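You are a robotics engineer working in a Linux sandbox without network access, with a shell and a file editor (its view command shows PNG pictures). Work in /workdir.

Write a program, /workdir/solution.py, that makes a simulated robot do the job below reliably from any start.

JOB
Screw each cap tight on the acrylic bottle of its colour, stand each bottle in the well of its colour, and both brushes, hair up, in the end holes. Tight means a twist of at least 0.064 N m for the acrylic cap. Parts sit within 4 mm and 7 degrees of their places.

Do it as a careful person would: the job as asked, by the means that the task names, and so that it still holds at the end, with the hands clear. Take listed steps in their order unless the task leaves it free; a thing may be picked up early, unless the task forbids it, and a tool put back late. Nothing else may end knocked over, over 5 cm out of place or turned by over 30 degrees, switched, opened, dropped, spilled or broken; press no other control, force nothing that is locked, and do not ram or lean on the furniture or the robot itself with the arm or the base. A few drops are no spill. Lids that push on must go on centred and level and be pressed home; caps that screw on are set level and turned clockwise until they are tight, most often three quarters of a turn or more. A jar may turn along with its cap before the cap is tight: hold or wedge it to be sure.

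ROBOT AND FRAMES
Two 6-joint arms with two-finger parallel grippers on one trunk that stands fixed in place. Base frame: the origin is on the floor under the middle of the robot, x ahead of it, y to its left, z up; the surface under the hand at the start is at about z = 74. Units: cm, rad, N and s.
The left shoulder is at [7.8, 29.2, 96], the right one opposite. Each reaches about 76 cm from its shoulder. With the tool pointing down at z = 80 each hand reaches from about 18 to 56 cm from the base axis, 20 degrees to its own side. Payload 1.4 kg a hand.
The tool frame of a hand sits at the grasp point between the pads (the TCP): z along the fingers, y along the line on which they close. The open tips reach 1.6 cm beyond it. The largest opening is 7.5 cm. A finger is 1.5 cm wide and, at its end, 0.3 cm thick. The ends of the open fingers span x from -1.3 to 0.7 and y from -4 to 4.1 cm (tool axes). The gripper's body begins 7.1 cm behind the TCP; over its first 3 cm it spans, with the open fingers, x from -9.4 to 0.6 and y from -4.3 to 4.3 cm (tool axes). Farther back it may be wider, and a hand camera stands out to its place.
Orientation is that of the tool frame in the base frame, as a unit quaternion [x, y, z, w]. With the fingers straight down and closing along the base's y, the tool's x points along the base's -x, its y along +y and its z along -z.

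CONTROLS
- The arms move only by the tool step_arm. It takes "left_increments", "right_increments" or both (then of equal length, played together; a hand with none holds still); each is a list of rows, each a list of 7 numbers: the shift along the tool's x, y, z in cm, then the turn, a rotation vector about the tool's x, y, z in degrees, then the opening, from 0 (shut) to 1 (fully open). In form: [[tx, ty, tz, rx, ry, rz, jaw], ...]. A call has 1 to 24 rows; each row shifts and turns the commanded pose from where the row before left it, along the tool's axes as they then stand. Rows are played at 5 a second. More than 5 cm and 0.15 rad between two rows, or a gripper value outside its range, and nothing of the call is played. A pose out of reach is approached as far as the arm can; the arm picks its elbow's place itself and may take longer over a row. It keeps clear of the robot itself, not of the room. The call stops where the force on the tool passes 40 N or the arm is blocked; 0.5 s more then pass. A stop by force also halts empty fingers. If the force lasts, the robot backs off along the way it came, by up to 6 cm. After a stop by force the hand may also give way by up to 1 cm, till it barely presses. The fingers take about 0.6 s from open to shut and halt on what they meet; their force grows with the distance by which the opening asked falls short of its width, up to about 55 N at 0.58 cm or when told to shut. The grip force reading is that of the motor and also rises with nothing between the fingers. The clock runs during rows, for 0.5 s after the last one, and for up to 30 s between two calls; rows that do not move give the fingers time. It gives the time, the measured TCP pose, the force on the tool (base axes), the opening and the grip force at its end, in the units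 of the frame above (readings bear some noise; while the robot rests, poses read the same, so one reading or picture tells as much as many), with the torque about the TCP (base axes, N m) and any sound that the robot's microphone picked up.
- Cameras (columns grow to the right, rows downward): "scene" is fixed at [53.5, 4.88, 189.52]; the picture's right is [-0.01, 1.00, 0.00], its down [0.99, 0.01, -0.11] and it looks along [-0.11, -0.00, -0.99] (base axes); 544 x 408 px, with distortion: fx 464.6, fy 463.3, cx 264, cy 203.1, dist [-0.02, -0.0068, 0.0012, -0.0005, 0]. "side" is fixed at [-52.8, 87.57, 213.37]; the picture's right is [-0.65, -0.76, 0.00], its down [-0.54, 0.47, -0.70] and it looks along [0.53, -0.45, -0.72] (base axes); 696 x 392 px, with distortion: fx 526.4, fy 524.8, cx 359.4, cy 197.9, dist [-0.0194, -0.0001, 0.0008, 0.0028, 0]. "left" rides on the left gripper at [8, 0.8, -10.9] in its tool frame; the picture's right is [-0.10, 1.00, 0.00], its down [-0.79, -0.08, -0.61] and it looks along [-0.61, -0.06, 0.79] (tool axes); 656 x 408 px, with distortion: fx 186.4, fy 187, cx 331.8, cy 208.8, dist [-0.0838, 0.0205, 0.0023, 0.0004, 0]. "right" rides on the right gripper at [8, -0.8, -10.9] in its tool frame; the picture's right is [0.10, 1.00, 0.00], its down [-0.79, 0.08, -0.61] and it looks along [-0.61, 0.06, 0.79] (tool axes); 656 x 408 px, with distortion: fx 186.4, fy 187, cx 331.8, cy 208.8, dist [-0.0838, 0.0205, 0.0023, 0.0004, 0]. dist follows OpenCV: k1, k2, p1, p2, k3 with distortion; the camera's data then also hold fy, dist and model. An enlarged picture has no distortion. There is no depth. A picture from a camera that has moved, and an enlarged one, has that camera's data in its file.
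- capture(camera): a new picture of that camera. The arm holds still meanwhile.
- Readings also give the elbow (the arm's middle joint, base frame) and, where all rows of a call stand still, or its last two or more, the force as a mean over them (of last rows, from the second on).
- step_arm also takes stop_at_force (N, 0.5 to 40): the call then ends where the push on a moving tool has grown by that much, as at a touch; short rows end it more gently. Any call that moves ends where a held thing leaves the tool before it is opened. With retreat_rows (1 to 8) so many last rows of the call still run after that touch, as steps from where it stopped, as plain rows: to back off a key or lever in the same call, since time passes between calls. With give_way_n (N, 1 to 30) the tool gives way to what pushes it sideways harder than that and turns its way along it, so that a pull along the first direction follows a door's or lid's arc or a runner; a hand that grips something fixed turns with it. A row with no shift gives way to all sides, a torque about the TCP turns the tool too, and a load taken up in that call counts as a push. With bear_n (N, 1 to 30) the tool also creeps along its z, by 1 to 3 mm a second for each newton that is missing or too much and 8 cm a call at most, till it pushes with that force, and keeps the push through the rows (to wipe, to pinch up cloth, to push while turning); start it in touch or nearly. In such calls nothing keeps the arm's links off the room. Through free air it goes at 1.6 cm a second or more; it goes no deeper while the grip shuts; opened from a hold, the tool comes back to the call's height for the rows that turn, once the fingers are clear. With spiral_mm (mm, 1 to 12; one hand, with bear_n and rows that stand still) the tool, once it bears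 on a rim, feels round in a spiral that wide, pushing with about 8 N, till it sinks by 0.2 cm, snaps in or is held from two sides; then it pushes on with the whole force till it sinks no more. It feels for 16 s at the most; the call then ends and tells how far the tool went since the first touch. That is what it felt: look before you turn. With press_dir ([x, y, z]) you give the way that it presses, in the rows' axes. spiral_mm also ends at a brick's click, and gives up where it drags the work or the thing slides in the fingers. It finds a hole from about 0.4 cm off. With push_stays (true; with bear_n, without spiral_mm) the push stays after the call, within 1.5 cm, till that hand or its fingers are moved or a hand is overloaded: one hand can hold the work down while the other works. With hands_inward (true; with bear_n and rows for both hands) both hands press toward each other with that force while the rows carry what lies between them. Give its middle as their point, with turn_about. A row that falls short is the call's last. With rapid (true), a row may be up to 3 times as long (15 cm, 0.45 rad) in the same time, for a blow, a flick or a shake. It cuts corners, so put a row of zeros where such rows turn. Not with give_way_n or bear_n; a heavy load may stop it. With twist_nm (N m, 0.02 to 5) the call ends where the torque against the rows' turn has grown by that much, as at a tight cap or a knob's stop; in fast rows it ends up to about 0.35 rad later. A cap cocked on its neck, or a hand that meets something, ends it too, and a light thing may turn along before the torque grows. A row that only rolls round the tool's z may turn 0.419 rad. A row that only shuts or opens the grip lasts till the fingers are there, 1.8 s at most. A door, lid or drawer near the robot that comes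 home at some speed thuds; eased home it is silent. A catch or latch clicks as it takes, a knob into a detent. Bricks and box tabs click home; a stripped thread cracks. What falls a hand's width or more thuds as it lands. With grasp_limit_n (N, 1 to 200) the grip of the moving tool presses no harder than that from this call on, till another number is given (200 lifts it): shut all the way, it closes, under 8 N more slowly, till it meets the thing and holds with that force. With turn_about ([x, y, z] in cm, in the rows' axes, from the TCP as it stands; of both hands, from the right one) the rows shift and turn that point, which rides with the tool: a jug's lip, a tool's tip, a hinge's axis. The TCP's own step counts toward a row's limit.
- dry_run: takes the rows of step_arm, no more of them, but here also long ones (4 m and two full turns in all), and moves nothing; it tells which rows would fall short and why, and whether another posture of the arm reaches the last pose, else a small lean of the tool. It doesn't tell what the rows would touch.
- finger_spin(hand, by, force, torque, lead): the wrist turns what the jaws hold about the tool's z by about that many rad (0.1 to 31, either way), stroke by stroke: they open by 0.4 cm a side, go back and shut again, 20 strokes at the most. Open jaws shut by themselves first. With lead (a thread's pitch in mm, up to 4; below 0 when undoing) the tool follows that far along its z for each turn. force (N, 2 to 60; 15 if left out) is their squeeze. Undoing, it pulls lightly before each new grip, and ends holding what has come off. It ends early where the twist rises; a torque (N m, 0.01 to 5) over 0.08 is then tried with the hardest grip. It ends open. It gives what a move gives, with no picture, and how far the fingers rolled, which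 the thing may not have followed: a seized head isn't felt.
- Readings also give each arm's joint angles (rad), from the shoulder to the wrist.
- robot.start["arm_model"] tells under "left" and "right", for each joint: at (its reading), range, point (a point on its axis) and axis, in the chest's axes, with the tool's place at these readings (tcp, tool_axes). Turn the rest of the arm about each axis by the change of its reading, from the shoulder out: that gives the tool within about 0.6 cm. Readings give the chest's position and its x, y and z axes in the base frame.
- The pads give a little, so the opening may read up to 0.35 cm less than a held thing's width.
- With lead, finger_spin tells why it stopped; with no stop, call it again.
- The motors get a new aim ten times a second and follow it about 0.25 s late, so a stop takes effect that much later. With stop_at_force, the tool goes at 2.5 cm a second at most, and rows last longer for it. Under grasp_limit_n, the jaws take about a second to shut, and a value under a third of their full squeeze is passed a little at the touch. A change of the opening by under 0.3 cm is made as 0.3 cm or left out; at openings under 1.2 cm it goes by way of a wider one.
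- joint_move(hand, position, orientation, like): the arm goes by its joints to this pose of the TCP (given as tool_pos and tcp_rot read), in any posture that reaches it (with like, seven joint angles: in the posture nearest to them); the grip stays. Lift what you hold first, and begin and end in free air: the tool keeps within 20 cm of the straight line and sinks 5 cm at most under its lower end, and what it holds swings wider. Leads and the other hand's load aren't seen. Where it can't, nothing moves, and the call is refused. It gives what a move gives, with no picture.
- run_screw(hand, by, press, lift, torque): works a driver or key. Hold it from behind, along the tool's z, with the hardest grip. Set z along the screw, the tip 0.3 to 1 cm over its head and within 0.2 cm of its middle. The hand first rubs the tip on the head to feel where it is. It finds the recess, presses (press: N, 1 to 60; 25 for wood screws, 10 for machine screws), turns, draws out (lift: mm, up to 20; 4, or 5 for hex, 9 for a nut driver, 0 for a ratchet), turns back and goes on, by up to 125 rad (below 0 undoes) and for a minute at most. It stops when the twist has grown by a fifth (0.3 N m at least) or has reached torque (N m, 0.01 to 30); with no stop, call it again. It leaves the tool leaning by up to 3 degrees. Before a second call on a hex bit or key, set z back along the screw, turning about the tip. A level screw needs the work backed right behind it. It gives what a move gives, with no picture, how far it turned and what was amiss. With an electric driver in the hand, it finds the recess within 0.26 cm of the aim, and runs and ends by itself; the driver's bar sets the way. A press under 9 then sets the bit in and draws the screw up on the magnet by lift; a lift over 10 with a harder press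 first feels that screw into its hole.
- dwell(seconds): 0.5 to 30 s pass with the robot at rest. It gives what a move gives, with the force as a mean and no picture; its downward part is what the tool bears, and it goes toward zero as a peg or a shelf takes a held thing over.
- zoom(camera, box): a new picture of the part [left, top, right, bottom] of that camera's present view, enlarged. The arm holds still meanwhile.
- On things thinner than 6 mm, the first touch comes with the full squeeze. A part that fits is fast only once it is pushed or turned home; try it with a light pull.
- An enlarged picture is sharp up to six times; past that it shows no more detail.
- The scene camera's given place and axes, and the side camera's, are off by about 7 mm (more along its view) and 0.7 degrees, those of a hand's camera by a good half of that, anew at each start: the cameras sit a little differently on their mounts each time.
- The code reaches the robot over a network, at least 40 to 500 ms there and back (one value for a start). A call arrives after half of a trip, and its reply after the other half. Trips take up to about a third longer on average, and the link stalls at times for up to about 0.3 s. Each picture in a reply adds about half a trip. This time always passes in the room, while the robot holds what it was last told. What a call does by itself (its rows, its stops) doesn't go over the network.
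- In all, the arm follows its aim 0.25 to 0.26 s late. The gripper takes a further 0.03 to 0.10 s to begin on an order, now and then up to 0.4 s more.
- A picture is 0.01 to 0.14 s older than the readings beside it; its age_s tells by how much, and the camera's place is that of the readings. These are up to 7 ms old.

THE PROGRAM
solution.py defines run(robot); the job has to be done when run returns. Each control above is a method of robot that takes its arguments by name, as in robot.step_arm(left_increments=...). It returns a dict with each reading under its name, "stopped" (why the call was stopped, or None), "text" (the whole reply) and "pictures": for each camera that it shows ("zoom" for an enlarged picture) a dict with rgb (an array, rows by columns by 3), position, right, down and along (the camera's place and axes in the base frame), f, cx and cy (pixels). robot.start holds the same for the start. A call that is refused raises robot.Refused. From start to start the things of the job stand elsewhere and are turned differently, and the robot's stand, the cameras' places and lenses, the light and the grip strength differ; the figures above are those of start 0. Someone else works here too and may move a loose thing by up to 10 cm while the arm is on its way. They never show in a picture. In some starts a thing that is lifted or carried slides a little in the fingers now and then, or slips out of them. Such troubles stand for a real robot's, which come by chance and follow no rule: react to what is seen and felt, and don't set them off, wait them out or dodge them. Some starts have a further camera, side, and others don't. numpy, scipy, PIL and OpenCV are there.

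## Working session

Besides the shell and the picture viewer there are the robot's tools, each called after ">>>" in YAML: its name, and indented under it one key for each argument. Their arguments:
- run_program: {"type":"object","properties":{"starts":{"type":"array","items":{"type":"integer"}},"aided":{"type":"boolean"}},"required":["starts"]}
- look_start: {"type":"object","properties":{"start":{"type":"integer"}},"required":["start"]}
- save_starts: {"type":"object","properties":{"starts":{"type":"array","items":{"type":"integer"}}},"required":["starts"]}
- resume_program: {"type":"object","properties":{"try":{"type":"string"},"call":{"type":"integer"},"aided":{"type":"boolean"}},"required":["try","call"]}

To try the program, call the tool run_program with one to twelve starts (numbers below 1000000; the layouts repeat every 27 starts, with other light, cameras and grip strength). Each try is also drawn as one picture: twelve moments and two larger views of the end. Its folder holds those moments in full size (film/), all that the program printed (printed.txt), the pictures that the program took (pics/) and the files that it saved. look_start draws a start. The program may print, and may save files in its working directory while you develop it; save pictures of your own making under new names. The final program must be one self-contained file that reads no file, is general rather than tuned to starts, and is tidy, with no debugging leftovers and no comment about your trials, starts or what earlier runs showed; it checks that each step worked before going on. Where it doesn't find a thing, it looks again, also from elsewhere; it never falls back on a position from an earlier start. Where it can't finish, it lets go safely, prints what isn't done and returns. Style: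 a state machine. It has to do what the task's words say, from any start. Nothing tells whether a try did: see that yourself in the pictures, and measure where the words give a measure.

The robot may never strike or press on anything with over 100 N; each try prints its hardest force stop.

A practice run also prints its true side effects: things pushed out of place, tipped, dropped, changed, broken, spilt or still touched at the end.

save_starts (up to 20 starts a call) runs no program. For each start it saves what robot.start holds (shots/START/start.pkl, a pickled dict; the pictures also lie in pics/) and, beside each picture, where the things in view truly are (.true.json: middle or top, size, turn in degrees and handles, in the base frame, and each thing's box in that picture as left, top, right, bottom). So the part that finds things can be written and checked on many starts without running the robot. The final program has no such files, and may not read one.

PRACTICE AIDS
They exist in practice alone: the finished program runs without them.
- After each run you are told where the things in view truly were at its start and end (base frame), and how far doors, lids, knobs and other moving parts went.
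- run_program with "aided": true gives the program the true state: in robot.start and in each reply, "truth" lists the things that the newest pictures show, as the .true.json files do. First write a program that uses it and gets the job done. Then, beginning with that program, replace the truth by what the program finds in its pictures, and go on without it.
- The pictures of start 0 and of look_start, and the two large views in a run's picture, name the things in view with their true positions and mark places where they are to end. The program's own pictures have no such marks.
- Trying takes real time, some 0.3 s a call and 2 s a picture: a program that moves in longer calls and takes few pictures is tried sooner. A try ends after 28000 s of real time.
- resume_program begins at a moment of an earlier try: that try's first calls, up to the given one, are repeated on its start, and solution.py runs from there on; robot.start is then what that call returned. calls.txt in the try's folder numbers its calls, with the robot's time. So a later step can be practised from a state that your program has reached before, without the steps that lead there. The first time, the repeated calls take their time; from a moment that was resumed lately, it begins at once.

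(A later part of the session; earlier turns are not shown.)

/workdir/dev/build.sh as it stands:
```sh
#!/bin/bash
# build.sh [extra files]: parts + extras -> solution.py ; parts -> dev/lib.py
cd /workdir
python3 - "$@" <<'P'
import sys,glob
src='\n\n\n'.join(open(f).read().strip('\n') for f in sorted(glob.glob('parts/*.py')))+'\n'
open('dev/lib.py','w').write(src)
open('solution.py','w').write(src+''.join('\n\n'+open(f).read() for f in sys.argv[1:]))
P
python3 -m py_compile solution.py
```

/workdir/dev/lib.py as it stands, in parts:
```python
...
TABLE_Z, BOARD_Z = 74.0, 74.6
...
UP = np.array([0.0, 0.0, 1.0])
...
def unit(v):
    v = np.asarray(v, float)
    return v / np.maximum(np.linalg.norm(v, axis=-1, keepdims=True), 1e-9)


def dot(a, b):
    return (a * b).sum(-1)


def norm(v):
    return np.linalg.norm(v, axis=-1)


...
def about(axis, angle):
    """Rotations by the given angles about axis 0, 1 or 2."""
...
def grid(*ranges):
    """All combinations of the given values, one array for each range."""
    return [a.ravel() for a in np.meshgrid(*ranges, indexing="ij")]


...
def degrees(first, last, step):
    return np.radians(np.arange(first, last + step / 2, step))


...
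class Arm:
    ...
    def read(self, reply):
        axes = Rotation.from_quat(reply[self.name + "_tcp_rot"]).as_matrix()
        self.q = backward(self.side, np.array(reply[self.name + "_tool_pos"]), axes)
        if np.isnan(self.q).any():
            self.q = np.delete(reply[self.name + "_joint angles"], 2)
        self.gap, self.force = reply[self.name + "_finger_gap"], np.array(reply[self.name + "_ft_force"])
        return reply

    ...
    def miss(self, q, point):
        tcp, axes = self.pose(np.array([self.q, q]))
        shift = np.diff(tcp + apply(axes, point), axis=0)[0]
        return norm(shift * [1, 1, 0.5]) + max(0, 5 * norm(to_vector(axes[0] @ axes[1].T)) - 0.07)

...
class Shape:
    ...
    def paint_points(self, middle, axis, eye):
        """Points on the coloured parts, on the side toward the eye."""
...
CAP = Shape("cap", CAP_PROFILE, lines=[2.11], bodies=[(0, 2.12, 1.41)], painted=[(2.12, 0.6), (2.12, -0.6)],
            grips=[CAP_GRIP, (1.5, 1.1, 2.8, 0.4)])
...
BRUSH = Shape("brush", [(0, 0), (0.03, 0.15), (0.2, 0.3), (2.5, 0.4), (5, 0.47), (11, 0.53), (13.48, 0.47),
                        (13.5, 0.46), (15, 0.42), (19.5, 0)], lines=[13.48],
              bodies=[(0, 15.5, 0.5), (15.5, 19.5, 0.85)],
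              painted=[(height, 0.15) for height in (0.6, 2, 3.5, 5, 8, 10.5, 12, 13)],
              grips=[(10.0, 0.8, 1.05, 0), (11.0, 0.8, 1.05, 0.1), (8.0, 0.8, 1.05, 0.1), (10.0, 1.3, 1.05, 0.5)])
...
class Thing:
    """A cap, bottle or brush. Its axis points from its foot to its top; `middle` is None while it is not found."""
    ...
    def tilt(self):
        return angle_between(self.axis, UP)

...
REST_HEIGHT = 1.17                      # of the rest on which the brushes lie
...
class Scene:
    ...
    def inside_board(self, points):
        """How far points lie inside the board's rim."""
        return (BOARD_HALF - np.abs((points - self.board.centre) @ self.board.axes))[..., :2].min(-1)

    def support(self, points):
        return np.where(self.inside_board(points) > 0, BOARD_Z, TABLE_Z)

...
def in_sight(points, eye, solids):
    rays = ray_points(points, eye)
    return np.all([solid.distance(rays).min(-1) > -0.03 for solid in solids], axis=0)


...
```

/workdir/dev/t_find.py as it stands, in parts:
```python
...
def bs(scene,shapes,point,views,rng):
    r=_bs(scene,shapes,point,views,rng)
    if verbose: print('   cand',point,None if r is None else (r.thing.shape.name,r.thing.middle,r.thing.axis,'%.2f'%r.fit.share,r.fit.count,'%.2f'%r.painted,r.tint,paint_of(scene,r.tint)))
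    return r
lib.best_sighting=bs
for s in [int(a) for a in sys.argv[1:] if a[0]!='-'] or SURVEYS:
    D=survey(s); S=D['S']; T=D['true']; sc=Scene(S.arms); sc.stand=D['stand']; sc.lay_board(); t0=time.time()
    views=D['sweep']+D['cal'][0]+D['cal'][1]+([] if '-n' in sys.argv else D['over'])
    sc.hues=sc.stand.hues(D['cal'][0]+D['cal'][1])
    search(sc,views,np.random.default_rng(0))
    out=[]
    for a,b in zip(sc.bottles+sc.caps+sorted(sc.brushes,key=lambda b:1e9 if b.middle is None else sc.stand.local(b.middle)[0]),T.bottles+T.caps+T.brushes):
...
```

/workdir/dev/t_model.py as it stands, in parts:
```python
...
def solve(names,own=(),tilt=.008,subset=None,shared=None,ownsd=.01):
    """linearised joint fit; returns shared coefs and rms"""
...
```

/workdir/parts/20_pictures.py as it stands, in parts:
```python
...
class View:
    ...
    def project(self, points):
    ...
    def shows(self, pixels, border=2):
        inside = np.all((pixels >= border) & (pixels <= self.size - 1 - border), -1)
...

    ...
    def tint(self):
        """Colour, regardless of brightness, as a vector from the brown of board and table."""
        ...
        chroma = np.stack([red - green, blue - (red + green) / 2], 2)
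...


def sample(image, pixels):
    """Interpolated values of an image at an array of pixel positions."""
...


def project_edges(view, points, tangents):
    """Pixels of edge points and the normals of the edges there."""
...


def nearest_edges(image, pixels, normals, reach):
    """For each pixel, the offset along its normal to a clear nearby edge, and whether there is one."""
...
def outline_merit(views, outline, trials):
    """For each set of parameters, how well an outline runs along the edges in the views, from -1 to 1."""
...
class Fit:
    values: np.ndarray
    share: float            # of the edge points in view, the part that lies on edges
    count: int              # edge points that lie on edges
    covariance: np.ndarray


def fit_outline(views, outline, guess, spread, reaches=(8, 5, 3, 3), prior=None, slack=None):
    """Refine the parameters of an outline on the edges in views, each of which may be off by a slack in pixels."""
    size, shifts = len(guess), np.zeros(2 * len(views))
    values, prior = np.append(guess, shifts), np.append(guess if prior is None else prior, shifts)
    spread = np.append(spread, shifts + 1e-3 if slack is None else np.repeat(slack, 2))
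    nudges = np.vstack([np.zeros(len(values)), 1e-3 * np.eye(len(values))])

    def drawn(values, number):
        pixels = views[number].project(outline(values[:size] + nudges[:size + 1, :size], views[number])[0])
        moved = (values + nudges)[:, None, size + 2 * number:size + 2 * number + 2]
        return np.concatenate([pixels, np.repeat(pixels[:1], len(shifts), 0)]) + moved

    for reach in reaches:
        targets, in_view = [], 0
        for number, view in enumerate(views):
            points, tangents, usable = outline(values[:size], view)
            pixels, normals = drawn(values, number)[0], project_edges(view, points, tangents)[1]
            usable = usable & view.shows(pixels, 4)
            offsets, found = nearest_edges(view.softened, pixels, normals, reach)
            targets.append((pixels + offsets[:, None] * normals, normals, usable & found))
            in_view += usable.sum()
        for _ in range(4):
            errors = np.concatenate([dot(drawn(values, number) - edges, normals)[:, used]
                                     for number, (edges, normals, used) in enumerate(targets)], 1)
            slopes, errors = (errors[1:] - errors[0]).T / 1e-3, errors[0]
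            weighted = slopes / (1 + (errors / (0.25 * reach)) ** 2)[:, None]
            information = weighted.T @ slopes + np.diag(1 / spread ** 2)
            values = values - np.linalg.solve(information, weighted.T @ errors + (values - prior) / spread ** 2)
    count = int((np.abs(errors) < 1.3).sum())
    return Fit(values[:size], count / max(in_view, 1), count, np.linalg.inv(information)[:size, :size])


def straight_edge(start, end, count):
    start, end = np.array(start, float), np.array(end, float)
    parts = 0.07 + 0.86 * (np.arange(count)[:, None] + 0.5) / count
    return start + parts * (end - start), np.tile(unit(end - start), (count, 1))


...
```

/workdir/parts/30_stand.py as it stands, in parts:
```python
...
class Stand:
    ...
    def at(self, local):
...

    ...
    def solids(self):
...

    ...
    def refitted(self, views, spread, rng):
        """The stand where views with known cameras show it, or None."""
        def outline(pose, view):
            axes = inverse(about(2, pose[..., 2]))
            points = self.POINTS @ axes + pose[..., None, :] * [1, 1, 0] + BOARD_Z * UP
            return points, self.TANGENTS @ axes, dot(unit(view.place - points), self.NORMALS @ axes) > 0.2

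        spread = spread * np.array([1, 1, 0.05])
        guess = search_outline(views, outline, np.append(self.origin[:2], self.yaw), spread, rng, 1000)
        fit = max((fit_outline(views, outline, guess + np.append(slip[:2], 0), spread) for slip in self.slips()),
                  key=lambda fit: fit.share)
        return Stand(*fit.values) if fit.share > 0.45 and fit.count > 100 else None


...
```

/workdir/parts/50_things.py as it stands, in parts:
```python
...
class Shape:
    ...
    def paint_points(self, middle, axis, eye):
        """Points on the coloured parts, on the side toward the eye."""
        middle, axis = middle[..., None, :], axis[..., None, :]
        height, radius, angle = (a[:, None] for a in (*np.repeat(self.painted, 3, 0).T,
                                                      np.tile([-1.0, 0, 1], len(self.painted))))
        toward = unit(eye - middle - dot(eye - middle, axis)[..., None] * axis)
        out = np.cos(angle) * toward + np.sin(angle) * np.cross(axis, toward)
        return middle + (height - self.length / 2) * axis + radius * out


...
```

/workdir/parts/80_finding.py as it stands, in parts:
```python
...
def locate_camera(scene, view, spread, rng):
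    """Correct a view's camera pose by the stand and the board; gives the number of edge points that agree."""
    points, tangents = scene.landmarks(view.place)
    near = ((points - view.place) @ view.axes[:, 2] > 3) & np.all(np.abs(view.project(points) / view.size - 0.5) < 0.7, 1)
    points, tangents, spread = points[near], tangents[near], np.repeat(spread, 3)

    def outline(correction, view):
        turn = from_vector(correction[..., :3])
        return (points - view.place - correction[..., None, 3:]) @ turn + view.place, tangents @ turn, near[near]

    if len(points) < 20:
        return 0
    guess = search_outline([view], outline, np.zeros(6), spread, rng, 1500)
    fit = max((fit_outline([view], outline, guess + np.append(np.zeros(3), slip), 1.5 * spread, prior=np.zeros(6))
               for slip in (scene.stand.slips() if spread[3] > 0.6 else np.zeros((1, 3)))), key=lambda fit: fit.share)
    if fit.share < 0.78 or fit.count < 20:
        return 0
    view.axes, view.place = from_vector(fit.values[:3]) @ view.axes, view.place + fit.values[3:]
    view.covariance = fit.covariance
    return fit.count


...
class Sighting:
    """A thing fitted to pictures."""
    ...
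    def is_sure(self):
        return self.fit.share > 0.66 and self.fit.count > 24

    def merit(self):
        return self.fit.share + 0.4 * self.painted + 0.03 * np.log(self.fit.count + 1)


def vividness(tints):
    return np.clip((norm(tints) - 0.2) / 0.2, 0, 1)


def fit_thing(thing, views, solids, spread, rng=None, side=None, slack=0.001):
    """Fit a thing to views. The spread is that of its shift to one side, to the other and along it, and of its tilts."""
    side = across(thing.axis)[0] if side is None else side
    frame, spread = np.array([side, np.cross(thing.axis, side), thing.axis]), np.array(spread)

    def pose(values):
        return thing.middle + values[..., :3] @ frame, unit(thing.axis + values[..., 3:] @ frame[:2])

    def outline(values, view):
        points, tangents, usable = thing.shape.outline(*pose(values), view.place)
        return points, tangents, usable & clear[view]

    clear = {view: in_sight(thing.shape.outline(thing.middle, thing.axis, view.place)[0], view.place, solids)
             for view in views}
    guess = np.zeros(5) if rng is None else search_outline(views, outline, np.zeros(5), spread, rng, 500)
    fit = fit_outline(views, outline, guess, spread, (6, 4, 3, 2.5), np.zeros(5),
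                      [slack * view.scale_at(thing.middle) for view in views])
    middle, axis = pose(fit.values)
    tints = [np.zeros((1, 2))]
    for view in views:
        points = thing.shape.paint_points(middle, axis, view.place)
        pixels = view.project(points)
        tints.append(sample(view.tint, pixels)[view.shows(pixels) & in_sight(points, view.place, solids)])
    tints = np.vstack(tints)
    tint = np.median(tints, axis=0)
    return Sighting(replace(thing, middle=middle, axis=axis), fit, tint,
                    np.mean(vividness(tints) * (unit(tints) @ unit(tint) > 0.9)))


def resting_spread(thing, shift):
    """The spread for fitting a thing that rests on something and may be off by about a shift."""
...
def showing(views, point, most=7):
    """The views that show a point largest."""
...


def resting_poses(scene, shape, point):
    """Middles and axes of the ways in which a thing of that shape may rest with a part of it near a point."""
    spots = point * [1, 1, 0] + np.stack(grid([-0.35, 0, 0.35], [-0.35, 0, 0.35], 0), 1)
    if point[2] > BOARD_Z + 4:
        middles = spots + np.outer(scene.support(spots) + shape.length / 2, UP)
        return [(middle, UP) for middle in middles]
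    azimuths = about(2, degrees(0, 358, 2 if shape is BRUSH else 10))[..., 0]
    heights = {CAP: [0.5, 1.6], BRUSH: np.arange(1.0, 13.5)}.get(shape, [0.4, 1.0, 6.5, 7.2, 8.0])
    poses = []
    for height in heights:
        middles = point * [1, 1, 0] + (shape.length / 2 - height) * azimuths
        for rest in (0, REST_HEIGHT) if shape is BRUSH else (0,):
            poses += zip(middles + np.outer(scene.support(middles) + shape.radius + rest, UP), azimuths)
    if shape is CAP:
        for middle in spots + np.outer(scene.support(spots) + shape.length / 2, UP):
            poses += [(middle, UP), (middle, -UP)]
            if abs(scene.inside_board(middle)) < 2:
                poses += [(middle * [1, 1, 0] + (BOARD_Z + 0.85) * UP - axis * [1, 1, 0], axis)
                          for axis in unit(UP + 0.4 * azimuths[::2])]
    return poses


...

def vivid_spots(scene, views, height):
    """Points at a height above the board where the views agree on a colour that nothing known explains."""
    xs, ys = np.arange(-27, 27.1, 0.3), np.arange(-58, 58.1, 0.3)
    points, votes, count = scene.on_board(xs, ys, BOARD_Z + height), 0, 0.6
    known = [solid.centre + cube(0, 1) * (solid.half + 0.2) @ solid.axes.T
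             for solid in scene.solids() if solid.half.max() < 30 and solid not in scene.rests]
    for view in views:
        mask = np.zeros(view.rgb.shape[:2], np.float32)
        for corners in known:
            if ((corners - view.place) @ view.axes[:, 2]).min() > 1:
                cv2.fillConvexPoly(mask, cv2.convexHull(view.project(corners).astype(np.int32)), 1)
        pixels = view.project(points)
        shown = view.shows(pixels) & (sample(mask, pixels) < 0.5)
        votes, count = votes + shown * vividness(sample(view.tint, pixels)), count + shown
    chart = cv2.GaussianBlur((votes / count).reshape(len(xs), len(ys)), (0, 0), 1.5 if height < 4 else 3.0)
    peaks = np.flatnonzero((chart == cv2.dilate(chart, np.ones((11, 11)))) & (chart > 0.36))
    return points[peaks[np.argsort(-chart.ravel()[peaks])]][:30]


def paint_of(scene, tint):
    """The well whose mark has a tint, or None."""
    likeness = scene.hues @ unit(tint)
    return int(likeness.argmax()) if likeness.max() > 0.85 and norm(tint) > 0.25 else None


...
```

View /workdir/view/a.png

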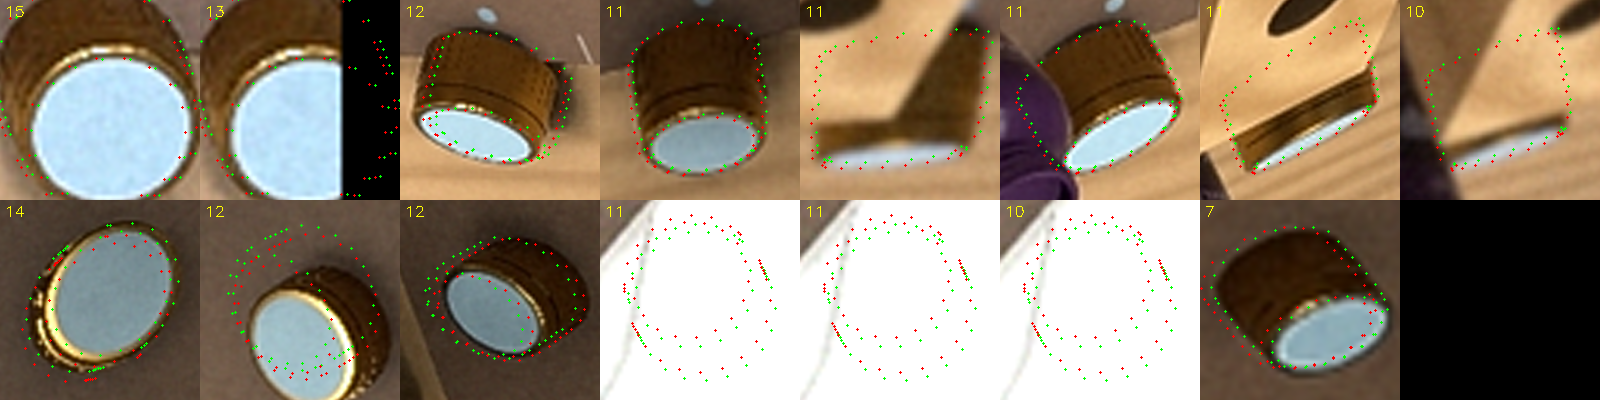

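```bash
cd /workdir && python3 - <<'P'
s=open('parts/20_pictures.py').read()
s=s.replace('''    share: float            # of the edge points in view, the part that lies on edges
    count: int              # edge points that lie on edges
    covariance: np.ndarray
''','''    covariance: np.ndarray
    shown: np.ndarray       # for each view, how many points of the outline it shows
    matched: np.ndarray     # and how many of them lie on edges

    def count(self):
        return self.matched.sum()

    def share(self):
        return self.matched.sum() / max(self.shown.sum(), 1)
''')
a=s.index("    for reach in reaches:\n        targets, in_view"); b=s.index('def straight_edge')
s=s[:a]+'''    for reach in reaches:
        targets, shown = [], []
        for number, view in enumerate(views):
            points, tangents, usable = outline(values[:size], view)
            pixels, normals = drawn(values, number)[0], project_edges(view, points, tangents)[1]
            usable = usable & view.shows(pixels, 4)
            offsets, found = nearest_edges(view.softened, pixels, normals, reach)
            targets.append((pixels + offsets[:, None] * normals, normals, usable & found))
            shown.append(usable.sum())
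        for _ in range(4):
            misses = [dot(drawn(values, number) - edges, normals)[:, used]
                      for number, (edges, normals, used) in enumerate(targets)]
            errors, *nudged = np.concatenate(misses, 1)
            slopes = (nudged - errors).T / 1e-3
            weighted = slopes / (1 + (errors / (0.25 * reach)) ** 2)[:, None]
            information = weighted.T @ slopes + np.diag(1 / spread ** 2)
            values = values - np.linalg.solve(information, weighted.T @ errors + (values - prior) / spread ** 2)
    return Fit(values[:size], np.linalg.inv(information)[:size, :size], np.array(shown),
               np.array([(np.abs(miss[0]) < 1.3).sum() for miss in misses]))


'''+s[b:]
open('parts/20_pictures.py','w').write(s)
s=open('parts/30_stand.py').read()
s=s.replace("key=lambda fit: fit.share)","key=Fit.share)").replace("fit.share > 0.45 and fit.count > 100","fit.share() > 0.45 and fit.count() > 100")
open('parts/30_stand.py','w').write(s)
s=open('parts/80_finding.py').read()
s=s.replace("key=lambda fit: fit.share)","key=Fit.share)").replace("fit.share <","fit.share() <").replace("fit.count <","fit.count() <").replace("return fit.count\n","return fit.count()\n")
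s=s.replace("self.fit.share >","self.fit.share() >").replace("self.fit.count >","self.fit.count() >").replace("self.fit.share +","self.fit.share() +").replace("self.fit.count +","self.fit.count() +")
a=s.index("def resting_poses"); b=s.index("def vivid_spots")
s=s[:a]+'''def fit_resting(thing, views, solids, shift, rng):
    """Fit a thing that rests on something, leaving out the worst views where several others agree."""
    first = fit_thing(thing, views, solids, resting_spread(thing, shift), rng, slack=0.15)
    good = [view for view, shown, matched in zip(views, first.fit.shown, first.fit.matched) if matched > 0.6 * shown + 4]
    if max(2, 0.4 * len(views)) <= len(good) < len(views):
        return fit_thing(first.thing, good, solids, resting_spread(thing, 0.2), slack=0.15)
    return first


def resting_poses(scene, shape, point):
    """Middles and axes of the ways in which a thing of that shape may rest with a part of it near a point."""
    def raised(spots, height):
        return spots * [1, 1, 0] + np.outer(scene.support(spots) + height, UP)

    around = np.arange(-3, 4) * (0.4 if shape is CAP else 0.25)
    upright = raised(point + np.stack(grid(around, around, 0), 1), shape.length / 2)
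    poses = [(middle, UP) for middle in upright] if shape is CAP or point[2] > BOARD_Z + 4 else []
    if point[2] < BOARD_Z + 4:
        azimuths = about(2, degrees(0, 358, 2 if shape is BRUSH else 10))[..., 0]
        for height in {CAP: [0.5, 1.6], BRUSH: np.arange(1.0, 13.5)}.get(shape, [0.4, 1.0, 6.5, 7.2, 8.0]):
            for rest in (0, REST_HEIGHT) if shape is BRUSH else (0,):
                poses += zip(raised(point + (shape.length / 2 - height) * azimuths, shape.radius + rest), azimuths)
    if shape is CAP:
        outward = unit([-scene.inside_board(point + step) for step in np.eye(3)] + scene.inside_board(point))
        poses += [(middle, -UP) for middle in upright]
        poses += [(middle * [1, 1, 0] + (BOARD_Z + 0.95) * UP, unit(UP + slope * outward))
                  for middle in upright[np.abs(scene.inside_board(upright)) < 1.6] for slope in (0.25, 0.45)]
    return np.array(poses)


def likeliest(shape, poses, views, tint):
    """The one of some poses that suits the edges and a tint in the views best: its merit, and the thing."""
    merits = outline_merit(views, lambda trials, view: shape.outline(trials[:, 0], trials[:, 1], view.place), poses)
    for view in views:
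        pixels = view.project(shape.paint_points(poses[:, 0], poses[:, 1], view.place))
        merits += 0.4 / len(views) * np.where(view.shows(pixels), likeness(sample(view.tint, pixels), tint), 0.5).mean(1)
    return merits.max(), Thing(shape, None, *poses[merits.argmax()])


def best_sighting(scene, shapes, point, views, rng):
    """The thing that explains best what the views show at a point, or None."""
    views = showing(views, point)
    guesses = [likeliest(shape, poses, views, None) for shape in shapes if views
               for poses in np.array_split(resting_poses(scene, shape, point), 3)]
    guesses.sort(key=lambda guess: -guess[0])
    sightings = [fit_resting(thing, views, scene.solids(), 0.35, rng)
                 for merit, thing in guesses[:4] if merit > max(0.28, guesses[0][0] - 0.12)]
    best = max(sightings, key=Sighting.merit, default=None)
    if best and best.thing.shape is not CAP and best.thing.tilt() > 1:
        line, reach = best.thing, best.thing.shape.length
        for way in (1, -1):
            poses = np.array([(middle, way * line.axis) for middle in line.at(np.arange(0, reach, 0.2))])
            slid = likeliest(line.shape, poses, views, best.tint)[1]
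            sightings.append(fit_resting(slid, showing(views, slid.middle) or views, scene.solids(), 0.15, None))
    return max(filter(Sighting.is_sure, sightings), key=Sighting.merit, default=None)


'''+s[b:]
s=s.replace('''def vividness(tints):
    return np.clip((norm(tints) - 0.2) / 0.2, 0, 1)
''','''def likeness(tints, tint=None):
    """From 0 to 1, how plainly tints show a colour, or the colour of a given tint."""
    return np.clip((norm(tints) - 0.2) / 0.2, 0, 1) * (tint is None or unit(tints) @ unit(tint) > 0.9)
''')
s=s.replace('''fit, tint,
                    np.mean(vividness(tints) * (unit(tints) @ unit(tint) > 0.9)))''','fit, tint, likeness(tints, tint).mean())')
s=s.replace("vividness(","likeness(")
s=s.replace('''    likeness = scene.hues @ unit(tint)
    return int(likeness.argmax()) if likeness.max() > 0.85''','''    cosines = scene.hues @ unit(tint)
    return int(cosines.argmax()) if cosines.max() > 0.85''')
s=s.replace("xs, ys = np.arange(-27, 27.1, 0.3)","xs, ys = np.arange(-22, 27.1, 0.3)")
open('parts/80_finding.py','w').write(s)
s=open('dev/t_find.py').read().replace("r.fit.share,r.fit.count","r.fit.share(),r.fit.count()")
open('dev/t_find.py','w').write(s)
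P
dev/build.sh; (python3 dev/t_find.py 0 2 4 6 8 > /tmp/a.txt & python3 dev/t_find.py 11 16 24 26 28 > /tmp/b.txt; wait); cat /tmp/a.txt /tmp/b.txt
```

```text
0 0.14/0 0.13/0 0.04/0 0.07/1 0.14/0 0.04/0 0.06/179 0.06/0 0.06/0 0.15/0 0.07/1 0.07/1 t10 [-176.  -91.   23.   71.  130.]
2 0.04/0 0.07/0 0.09/0 0.10/0 0.07/0 0.06/0 0.10/179 0.04/1 0.07/1 0.06/1 0.09/0 0.05/0 t9 [-175.  -92.   23.   74.  130.]
4 0.07/0 0.05/0 0.06/0 0.04/0 0.06/0 0.08/0 0.14/179 0.08/1 0.10/0 0.12/0 3.37/178 0.06/1 t10 [-174.  -92.   24.   72.  129.]
6 0.03/0 0.14/1 0.10/1 0.41/3 0.07/0 0.15/1 0.17/1 0.04/1 0.16/0 MISS(cap4) 0.24/4 0.12/1 t15 [-175.  -92.   24.   71.  130.]
8 0.08/1 0.08/0 0.20/2 0.13/0 0.07/0 0.10/1 0.07/179 0.08/0 0.15/2 0.09/0 0.06/1 0.09/1 t10 [-174.  -91.   22.   70.  130.]
11 0.07/0 0.06/0 0.06/0 0.05/0 0.14/0 0.08/0 0.13/179 0.06/5 0.04/0 0.10/0 0.07/0 0.06/1 t10 [-175.  -91.   24.   72.  129.]
16 0.06/0 0.06/1 0.08/0 0.09/0 0.13/0 0.08/0 0.07/0 0.09/1 0.08/1 0.07/0 0.05/0 0.05/0 t10 [-174.  -92.   23.   71.  130.]
24 0.06/0 0.10/0 0.09/0 0.09/2 0.12/0 0.05/0 0.10/1 0.11/2 0.08/0 0.08/0 0.06/0 0.03/0 t8 [-176.  -92.   27.   75.  129.]
26 0.08/0 0.03/0 0.25/0 0.04/0 0.14/0 0.15/0 0.11/179 0.09/0 0.10/0 0.09/3 0.07/1 0.08/1 t11 [-174.  -91.   23.   72.  129.]
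28 0.08/1 0.18/0 0.07/0 0.07/0 0.04/0 0.06/0 0.02/0 0.03/4 0.06/0 0.06/0 0.07/0 0.05/0 t11 [-175.  -92.   23.   72.  130.]
```

```bash
cd /workdir && python3 - <<'P'
s=open('parts/50_things.py').read()
s=s.replace('''        """Points on the coloured parts, on the side toward the eye."""''','''        """Points on the coloured parts, and which of them face the eye."""''')
s=s.replace('''        return middle + (height - self.length / 2) * axis + radius * out
''','''        return (middle + (height - self.length / 2) * axis + radius * out,
                (height[:, 0] < self.length - 0.05) | (dot(unit(eye - middle), axis) > 0.15))
''')
open('parts/50_things.py','w').write(s)
s=open('parts/80_finding.py').read()
s=s.replace('''        points = thing.shape.paint_points(middle, axis, view.place)
        pixels = view.project(points)
        tints.append(sample(view.tint, pixels)[view.shows(pixels) & in_sight(points, view.place, solids)])''','''        points, facing = thing.shape.paint_points(middle, axis, view.place)
        pixels = view.project(points)
        tints.append(sample(view.tint, pixels)[facing & view.shows(pixels) & in_sight(points, view.place, solids)])''')
s=s.replace('''        pixels = view.project(shape.paint_points(poses[:, 0], poses[:, 1], view.place))
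        merits += 0.4 / len(views) * np.where(view.shows(pixels), likeness(sample(view.tint, pixels), tint), 0.5).mean(1)
''','''        points, facing = shape.paint_points(poses[:, 0], poses[:, 1], view.place)
        pixels = view.project(points)
        painted = np.where(facing & view.shows(pixels), likeness(sample(view.tint, pixels), tint), 0.4)
        merits += 0.4 / len(views) * painted.mean(1)
''')
open('parts/80_finding.py','w').write(s)
s=open('dev/t_find.py').read()
s=s.replace("lib.best_sighting=bs","""lib.best_sighting=bs
_fr=lib.fit_resting
def fr(thing,views,*a):
    r=_fr(thing,views,*a)
    if '-vv' in sys.argv: print('        ',thing.shape.name,thing.middle,thing.axis,'->',r.thing.middle,r.thing.axis,'%.2f %.2f m%.2f'%(r.fit.share(),r.painted,r.merit()),r.fit.matched,r.fit.shown,len(views))
    return r
lib.fit_resting=fr""")
open('dev/t_find.py','w').write(s)
P
dev/build.sh; (python3 dev/t_find.py -v -vv 4 > /tmp/a.txt & python3 dev/t_find.py -v -vv 6 > /tmp/b.txt; wait); grep -A9 -B0 brush /tmp/a.txt | cut -c1-220 | head -50; head -60 /tmp/b.txt | cut -c1-220
```

```text
         brush [30.08  7.69 76.3 ] [0. 1. 0.] -> [30.22  7.68 76.25] [-0.04  1.   -0.03] 0.59 0.55 m0.96 [28 15 20  6 34 21 33] [45 33 41 11 45 43 48] 7
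         brush [30.08  1.19 76.3 ] [-0. -1.  0.] -> [30.31  1.86 76.39] [ 0.04 -1.    0.07] 0.50 0.56 m0.87 [22 18 19  6 21 21 27] [48 40 36 17 47 34 48] 7
         brush [30.01 13.53 76.09] [-0.04  1.   -0.03] -> [30.06 13.67 75.88] [-0.03  0.99 -0.1 ] 0.73 0.99 m1.28 [32 34 32 35] [47 46 41 47] 5
         brush [30.22  7.73 76.25] [ 0.04 -1.    0.03] -> [30.18  7.69 76.3 ] [-0.   -1.    0.01] 0.93 0.99 m1.50 [26 46 45 44 41 42] [28 46 47 47 47 46] 6
   cand [30.08 -1.06 76.4 ] ('brush', array([30.18,  7.69, 76.3 ]), array([-0.  , -1.  ,  0.01]), '0.93', np.int64(244), '0.99', array([-0.77,  0.49]), 4)
         brush [25.28  7.71 76.3 ] [0. 1. 0.] -> [25.47  7.69 76.46] [-0.02  1.   -0.01] 0.57 0.57 m0.95 [24 34 11 21 25 29 12] [46 46 23 42 46 47 22] 7
         brush [25.28  1.21 76.3 ] [-0. -1.  0.] -> [25.26  1.69 76.25] [-0.05 -1.   -0.07] 0.58 0.53 m0.94 [25 26 17 24 26 27 19] [45 47 32 42 41 48 30] 7
         brush [25.4  11.34 76.43] [-0.02  1.   -0.01] -> [25.32 11.37 76.2 ] [-0.    1.   -0.04] 0.73 0.86 m1.21 [35 21 31] [47 27 45] 5
         brush [25.47  7.74 76.46] [ 0.02 -1.    0.01] -> [25.42  7.71 76.34] [-0.   -1.    0.01] 0.86 0.99 m1.41 [28 33 34 32 38] [29 33 47 32 51] 5
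   cand [25.28 -1.04 76.4 ] ('brush', array([25.42,  7.71, 76.34]), array([-0.  , -1.  ,  0.01]), '0.86', np.int64(165), '0.99', array([-0.75,  0.47]), 4)
         cap [30.26 42.74 75.66] [0. 0. 1.] -> [30.15 42.62 75.67] [-0.01 -0.02  1.  ] 0.91 0.97 m1.46 [43 46 46 47 43 48] [51 50 50 50 50 50] 6
   cand [30.26 42.74 76.4 ] ('cap', array([30.15, 42.62, 75.67]), array([-0.01, -0.02,  1.  ]), '0.91', np.int64(273), '0.97', array([0.61, 0.34]), 2)
         cap [ 19.9  -19.02  75.55] [-0.41  0.    0.91] -> [ 19.78 -19.14  75.48] [-0.27  0.01  0.96] 0.97 0.97 m1.52 [38 49 47 49 49] [40 50 49 50 50] 5
         cap [ 19.5  -19.42  75.06] [0. 0. 1.] -> [ 19.52 -19.19  75.11] [-0.02  0.01  1.  ] 0.81 0.92 m1.32 [40 31 40 38] [45 44 48 48] 5
   cand [ 19.5  -19.02  76.4 ] ('cap', array([ 19.78, -19.14,  75.48]), array([-0.27,  0.01,  0.96]), '0.97', np.int64(232), '0.97', array([0.41, 0.86]), 3)
   cand [15.57 45.5  76.4 ] None
   cand [15.55 41.9  76.4 ] None
   cand [ 15.28 -25.    76.4 ] None
   cand [64.27 -3.   76.4 ] None
         bottle [47.63 15.05 79.01] [0. 0. 1.] -> [47.74 14.97 79.01] [ 0.01 -0.    1.  ] 0.82 0.98 m1.39 [62 38 65 65 70 67 69] [75 52 78 78 85 81 85] 7
   cand [47.63 15.05 81.8 ] ('bottle', array([47.74, 14.97, 79.01]), array([ 0.01, -0.  ,  1.  ]), '0.82', np.int64(436), '0.98', array([-0.71, -0.15]), 0)
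         bottle [25.83 -6.06 79.01] [0. 0. 1.] -> [25.95 -6.17 79.06] [0. 0. 1.] 0.82 0.97 m1.39 [42 83 70 56 78 68] [54 86 86 83 89 84] 7
   cand [25.83 -6.06 81.8 ] ('bottle', array([25.95, -6.17, 79.06]), array([0., 0., 1.]), '0.82', np.int64(397), '0.97', array([-0.33,  0.37]), 4)
         bottle [ 30.62 -13.44  79.01] [0. 0. 1.] -> [ 30.55 -13.36  78.94] [-0.02  0.01  1.  ] 0.77 0.98 m1.34 [77 63 44 66 65 67 53] [88 88 63 86 86 86 67] 7
   cand [ 30.37 -12.94  81.8 ] ('bottle', array([ 30.55, -13.36,  78.94]), array([-0.02,  0.01,  1.  ]), '0.77', np.int64(435), '0.98', array([1.22, 0.22]), 2)
         bottle [31.34 33.57 79.01] [0. 0. 1.] -> [31.47 33.53 79.03] [-0.03  0.    1.  ] 0.83 0.97 m1.40 [58 77 67 47 71 69] [68 86 85 61 85 85] 6
         bottle [31.84 33.57 79.01] [0. 0. 1.] -> [31.33 33.55 79.02] [0.01 0.01 1.  ] 0.78 0.97 m1.35 [52 72 64 51 63 66] [64 85 86 64 86 86] 6
   cand [31.34 33.57 81.8 ] ('bottle', array([31.47, 33.53, 79.03]), array([-0.03,  0.  ,  1.  ]), '0.83', np.int64(389), '0.97', array([ 0.06, -1.49]), 1)
         bottle [13.17 37.22 78.41] [0. 0. 1.] -> [14.25 36.13 78.44] [ 0.   -0.02  1.  ] 0.28 0.70 m0.69 [24 22 27  9] [82 82 82 46] 4
   cand [12.42 37.97 81.8 ] None
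   cand [12.38 45.47 81.8 ] None
         bottle [11.99 32.97 78.41] [0. 0. 1.] -> [11.96 33.01 78.41] [0.01 0.   1.  ] 0.44 0.76 m0.89 [22 43 43] [79 82 82] 3
         bottle [11.49 32.97 78.41] [0. 0. 1.] -> [12.   32.97 78.38] [0.02 0.   1.  ] 0.48 0.77 m0.93 [29 43 45] [81 82 82] 3
   cand [11.24 33.47 81.8 ] None
         bottle [13.67 58.93 78.41] [0. 0. 1.] -> [14.07 59.06 78.41] [-0.02  0.01  1.  ] 0.18 0.86 m0.60 [15] [84] 1
         bottle [12.92 59.43 78.41] [0. 0. 1.] -> [13.98 59.13 78.42] [-0.01  0.    1.  ] 0.15 0.86 m0.58 [13] [84] 1
         bottle [12.17 59.43 78.41] [0. 0. 1.] -> [13.33 60.   78.43] [ 0.01 -0.    1.  ] 0.25 0.86 m0.69 [21] [84] 1
   cand [12.92 58.68 81.8 ] None
         bottle [16.94 65.74 78.41] [0. 0. 1.] -> [17.32 66.07 78.42] [ 0.01 -0.02  1.  ] 0.54 0.86 m0.99 [37] [69] 1
   cand [16.19 64.99 81.8 ] None
         bottle [ 35.55 -51.47  78.41] [0. 0. 1.] -> [ 36.15 -51.04  78.41] [-0.01 -0.    1.  ] 0.33 0.79 m0.75 [28] [84] 1
         bottle [ 35.05 -50.47  78.41] [0. 0. 1.] -> [ 34.6  -49.92  78.38] [-0.01  0.    1.  ] 0.30 0.73 m0.69 [25] [84] 1
         bottle [ 34.3  -50.97  78.41] [0. 0. 1.] -> [ 34.49 -50.    78.37] [-0.01  0.    1.  ] 0.33 0.73 m0.72 [28] [84] 1
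   cand [ 35.05 -50.72  81.8 ] None
         bottle [29.29 54.5  78.41] [0. 0. 1.] -> [29.16 54.47 78.45] [-0.03  0.02  1.  ] 0.43 0.51 m0.78 [29 47 35 38] [86 89 87 87] 4
   cand [28.54 54.25 81.8 ] None
   cand [ 10.1  -39.74  81.8 ] None
   cand [  9.97 -13.64  81.8 ] None
   cand [ 10.03 -26.84  81.8 ] None
   cand [ 10.02 -24.14  81.8 ] None
         bottle [18.47 38.8  79.01] [0. 0. 1.] -> [18.57 38.78 79.05] [-0.02 -0.04  1.  ] 0.29 0.60 m0.67 [20 20 27 26 25] [85 82 82 82 82] 5
         bottle [18.22 38.8  79.01] [0. 0. 1.] -> [18.49 38.85 79.11] [-0.03 -0.03  1.  ] 0.36 0.53 m0.73 [40 24 29 30 29] [85 83 84 84 84] 5
   cand [18.72 38.3  81.8 ] None
   cand [ 10.06 -31.94  81.8 ] None
   cand [11.31 18.77 81.8 ] None
         bottle [22.25 33.07 79.01] [0. 0. 1.] -> [22.2  33.02 79.02] [ 0. -0.  1.] 0.39 0.47 m0.73 [ 8 11 42 50 50 10] [64 81 85 85 85 40] 6
         bottle [21.75 33.07 79.01] [0. 0. 1.] -> [22.17 32.94 79.06] [-0.    0.01  1.  ] 0.38 0.47 m0.73 [16 12 42 43 48  9] [66 82 86 86 86 38] 6
   cand [21.75 32.32 81.8 ] None
         bottle [ 21.94 -18.93  79.01] [0. 0. 1.] -> [ 21.74 -18.91  79.07] [-0.01  0.04  1.  ] 0.37 0.00 m0.51 [13 20 49 42] [85 84 85 85] 4
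   cand [ 21.69 -18.68  81.8 ] None
         bottle [ 19.4  -51.54  78.41] [0. 0. 1.] -> [ 19.42 -51.51  78.4 ] [0.   0.01 1.  ] 0.64 0.63 m1.01 [54] [85] 1
         bottle [ 19.65 -51.54  78.41] [0. 0. 1.] -> [ 19.46 -51.51  78.4 ] [0. 0. 1.] 0.65 0.63 m1.02 [55] [85] 1
         bottle [ 18.9  -51.04  78.41] [0. 0. 1.] -> [ 19.29 -51.31  78.43] [ 0.01 -0.01  1.  ] 0.56 0.59 m0.91 [47] [84] 1
   cand [ 19.15 -50.79  81.8 ] None
   cand [ 9.88  4.36 81.8 ] None
         cap [ 30.09 -18.04  75.66] [0. 0. 1.] -> [ 30.1  -18.02  75.47] [-0.01  0.02  1.  ] 0.82 0.97 m1.38 [36 42 31 41 41 40] [50 52 38 45 45 50] 7
   cand [ 30.09 -18.04  76.4 ] ('cap', array([ 30.1 , -18.02,  75.47]), array([-0.01,  0.02,  1.  ]), '0.82', np.int64(231), '0.97', array([-0.03, -0.74]), 1)
         cap [ 23.51 -21.67  75.66] [0. 0. 1.] -> [ 23.45 -21.84  75.63] [0.02 0.   1.  ] 0.89 0.98 m1.45 [42 42 48 48 40 48 26] [50 50 51 52 50 51 27] 7
   cand [ 23.51 -21.67  76.4 ] ('cap', array([ 23.45, -21.84,  75.63]), array([0.02, 0.  , 1.  ]), '0.89', np.int64(294), '0.98', array([-0.69, -0.05]), 0)
         cap [38.21 39.   75.66] [0. 0. 1.] -> [38.15 38.91 75.63] [-0.01  0.01  1.  ] 0.82 0.95 m1.36 [38 45 43 28 42 39 26] [50 52 50 36 50 50 32] 7
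   cand [38.21 39.   76.4 ] ('cap', array([38.15, 38.91, 75.63]), array([-0.01,  0.01,  1.  ]), '0.82', np.int64(261), '0.95', array([0.56, 0.26]), 2)
         brush [24.61  7.48 76.3 ] [0. 1. 0.] -> [24.8   7.51 76.36] [-0.04  1.    0.  ] 0.59 0.50 m0.94 [28  7 28 20 16 26 24] [45 12 44 41 22 44 44] 7
         brush [24.69  0.98 76.3 ] [-0.03 -1.    0.  ] -> [24.86  1.43 76.33] [ 0.   -1.   -0.06] 0.54 0.51 m0.89 [22  7 26 24 13 30 15] [40 13 46 47 21 47 42] 7
         brush [24.72  9.35 76.36] [-0.04  1.    0.  ] -> [24.67  9.31 76.17] [-0.05  1.   -0.05] 0.76 0.72 m1.19 [36 31 36] [45 42 48] 5
         brush [24.8   7.36 76.36] [ 0.04 -1.   -0.  ] -> [24.7   7.45 76.23] [ 0.01 -1.    0.01] 0.83 0.99 m1.38 [27 23 40 40 37] [30 29 48 45 49] 5
   cand [24.61 -1.27 76.4 ] ('brush', array([24.7 ,  7.45, 76.23]), array([ 0.01, -1.  ,  0.01]), '0.83', np.int64(167), '0.99', array([-0.82,  0.49]), 4)
         brush [19.81  7.46 76.3 ] [0. 1. 0.] -> [19.75  7.45 76.18] [-0.07  1.   -0.04] 0.60 0.52 m0.96 [25 17 11 29 13 14 28] [41 29 25 41 24 20 47] 7
         brush [19.73  0.96 75.13] [ 0.03 -1.    0.  ] -> [19.43  1.29 75.25] [-0.02 -1.   -0.06] 0.60 0.48 m0.94 [26 12 15 26 22 12 30] [32 30 35 45 34 17 45] 7
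         brush [19.62  9.29 76.1 ] [-0.07  1.   -0.04] -> [19.64  9.27 75.95] [-0.06  1.   -0.07] 0.67 0.68 m1.08 [30 28 31] [44 45 43] 3
```

```bash
cd /workdir && python3 - <<'P'
s=open('parts/80_finding.py').read()
s=s.replace('''    return points[peaks[np.argsort(-chart.ravel()[peaks])]][:30]
''','''    spots, merits = points[peaks], chart.ravel()[peaks]
    return spots[np.argsort(-merits - (scene.inside_board(spots) > -2))][:40]
''')
s=s.replace("BRUSH: np.arange(1.0, 13.5)}","BRUSH: [1, 3, 5, 7, 9, 11, 13, 18.6]}")
s=s.replace('''        return self.fit.share() > 0.66 and self.fit.count() > 24
''','''        upturned = self.thing.shape is CAP and self.thing.axis[2] < 0.3
        return self.fit.share() > (0.8 if upturned else 0.66) and self.fit.count() > 24 and (upturned or self.painted > 0.7)
''')
open('parts/80_finding.py','w').write(s)
P
dev/build.sh; (python3 dev/t_find.py 0 2 4 8 11 16 24 26 28 > /tmp/a.txt & python3 dev/t_find.py -v -vv 6 > /tmp/b.txt; wait); cat /tmp/a.txt; grep -v -e "cand.*None" /tmp/b.txt | grep -e cap -e "^6" -e "cand.*bottle" | cut -c1-220
```

```text
0 0.14/0 0.13/0 0.04/0 0.07/1 0.14/0 0.04/0 0.08/0 0.06/0 0.06/0 0.12/0 0.08/1 0.06/0 t7 [-176.  -91.   23.   71.  130.]
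2 0.04/0 0.07/0 0.09/0 0.10/0 0.07/0 0.06/0 0.05/0 0.04/1 0.08/1 0.06/0 0.06/1 0.06/0 t6 [-175.  -92.   23.   74.  130.]
4 0.07/0 0.05/0 0.06/0 0.04/0 0.06/0 0.08/0 0.06/0 0.08/1 0.09/0 0.13/0 0.08/1 0.06/1 t7 [-174.  -92.   24.   72.  129.]
8 0.08/1 0.08/0 0.20/2 0.13/0 0.07/0 0.09/1 0.06/0 0.05/0 0.12/1 0.07/0 0.07/1 0.06/0 t7 [-174.  -91.   22.   70.  130.]
11 0.07/0 0.06/0 0.06/0 0.05/0 0.14/0 0.08/0 0.04/0 0.07/1 0.05/0 0.11/0 0.09/0 0.07/0 t6 [-175.  -91.   24.   72.  129.]
16 0.06/0 0.06/1 0.08/0 0.09/0 0.07/0 0.08/0 0.07/0 0.09/1 0.08/1 0.07/0 0.06/0 0.06/0 t7 [-174.  -92.   23.   71.  130.]
24 0.06/0 0.10/0 0.09/0 0.09/2 0.12/0 0.05/0 0.08/2 0.12/2 0.08/0 0.08/0 0.07/0 0.05/0 t6 [-176.  -92.   27.   75.  129.]
26 0.08/0 0.03/0 0.25/0 0.04/0 0.14/0 0.14/0 0.29/1 0.09/0 0.09/0 0.09/3 0.06/1 0.04/1 t8 [-174.  -91.   23.   72.  129.]
28 0.08/1 0.18/0 0.07/0 0.07/0 0.04/0 0.02/0 0.02/0 0.03/3 0.06/0 0.05/0 0.07/0 0.05/0 t8 [-175.  -92.   23.   72.  130.]
   cand [47.63 15.05 81.8 ] ('bottle', array([47.74, 14.97, 79.01]), array([ 0.01, -0.  ,  1.  ]), '0.82', np.int64(436), '0.98', array([-0.71, -0.15]), 0)
   cand [25.83 -6.06 81.8 ] ('bottle', array([25.95, -6.17, 79.06]), array([0., 0., 1.]), '0.82', np.int64(397), '0.97', array([-0.33,  0.37]), 4)
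   cand [ 30.37 -12.94  81.8 ] ('bottle', array([ 30.55, -13.36,  78.94]), array([-0.02,  0.01,  1.  ]), '0.77', np.int64(435), '0.98', array([1.22, 0.22]), 2)
   cand [31.34 33.57 81.8 ] ('bottle', array([31.47, 33.53, 79.03]), array([-0.03,  0.  ,  1.  ]), '0.83', np.int64(389), '0.97', array([ 0.06, -1.49]), 1)
         cap [ 30.09 -18.04  75.66] [0. 0. 1.] -> [ 30.1  -18.02  75.47] [-0.01  0.02  1.  ] 0.82 0.97 m1.38 [36 42 31 41 41 40] [50 52 38 45 45 50] 7
   cand [ 30.09 -18.04  76.4 ] ('cap', array([ 30.1 , -18.02,  75.47]), array([-0.01,  0.02,  1.  ]), '0.82', np.int64(231), '0.97', array([-0.03, -0.74]), 1)
         cap [ 23.51 -21.67  75.66] [0. 0. 1.] -> [ 23.45 -21.84  75.63] [0.02 0.   1.  ] 0.89 0.98 m1.45 [42 42 48 48 40 48 26] [50 50 51 52 50 51 27] 7
   cand [ 23.51 -21.67  76.4 ] ('cap', array([ 23.45, -21.84,  75.63]), array([0.02, 0.  , 1.  ]), '0.89', np.int64(294), '0.98', array([-0.69, -0.05]), 0)
         cap [38.21 39.   75.66] [0. 0. 1.] -> [38.15 38.91 75.63] [-0.01  0.01  1.  ] 0.82 0.95 m1.36 [38 45 43 28 42 39 26] [50 52 50 36 50 50 32] 7
   cand [38.21 39.   76.4 ] ('cap', array([38.15, 38.91, 75.63]), array([-0.01,  0.01,  1.  ]), '0.82', np.int64(261), '0.95', array([0.56, 0.26]), 2)
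         cap [19.61 39.21 75.66] [0. 0. 1.] -> [19.53 39.18 75.6 ] [ 0.01 -0.01  1.  ] 0.57 0.85 m1.06 [31 21 49 18 18 16 39] [48 50 50 50 50 50 41] 7
         cap [16.25 -8.51 75.66] [0. 0. 1.] -> [16.27 -8.41 75.55] [-0.01  0.    1.  ] 0.88 0.97 m1.43 [46 34 39 44 49] [52 38 50 51 50] 7
         cap [16.25 -8.51 75.55] [-0.24 -0.    0.97] -> [16.29 -8.42 75.53] [-0.01  0.    1.  ] 0.86 0.83 m1.36 [47 34 39 46 18 48] [52 38 50 52 27 50] 7
   cand [16.25 -8.51 76.4 ] ('cap', array([16.27, -8.41, 75.55]), array([-0.01,  0.  ,  1.  ]), '0.88', np.int64(212), '0.97', array([0.25, 0.73]), 3)
         cap [14.82 -4.12 75.55] [-0.41 -0.    0.91] -> [14.95 -5.35 75.9 ] [-0.57 -0.12  0.81] 0.47 0.32 m0.75 [ 7 22 19 25 27 30 19] [21 44 51 51 49 51 51] 7
         cap [14.75 37.59 75.41] [-0.98  0.17  0.  ] -> [13.95 37.52 75.47] [-0.96  0.29  0.02] 0.46 0.78 m0.90 [14 14 20 19 13] [29 33 43 43 27] 5
         cap [31.03 35.76 75.66] [0. 0. 1.] -> [30.94 34.75 75.64] [0. 0. 1.] 0.63 0.02 m0.79 [12 21 21 22 24 24 23] [24 35 35 29 35 35 40] 7
         cap [31.12 36.01 76.01] [ 0.17 -0.98  0.  ] -> [30.79 35.07 76.03] [-0.22 -0.98 -0.02] 0.63 0.00 m0.77 [13 20 22  8 20 21  9] [22 28 28 21 28 28 25] 7
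         cap [31.03 35.76 75.66] [-0. -0. -1.] -> [31.26 34.68 75.68] [-0.01  0.   -1.  ] 0.88 0.00 m0.99 [12 16 15] [16 17 16] 7
   cand [30.36 50.96 76.4 ] ('bottle', array([30.48, 54.37, 75.32]), array([0.08, 0.99, 0.06]), '0.87', np.int64(188), '0.85', array([0.21, 0.45]), 3)
6 0.03/0 0.14/1 0.10/1 0.42/3 0.07/0 0.15/1 0.17/1 0.04/0 0.12/0 12.78/179 0.19/0 0.18/0 t15 [-175.  -92.   24.   71.  130.]
```

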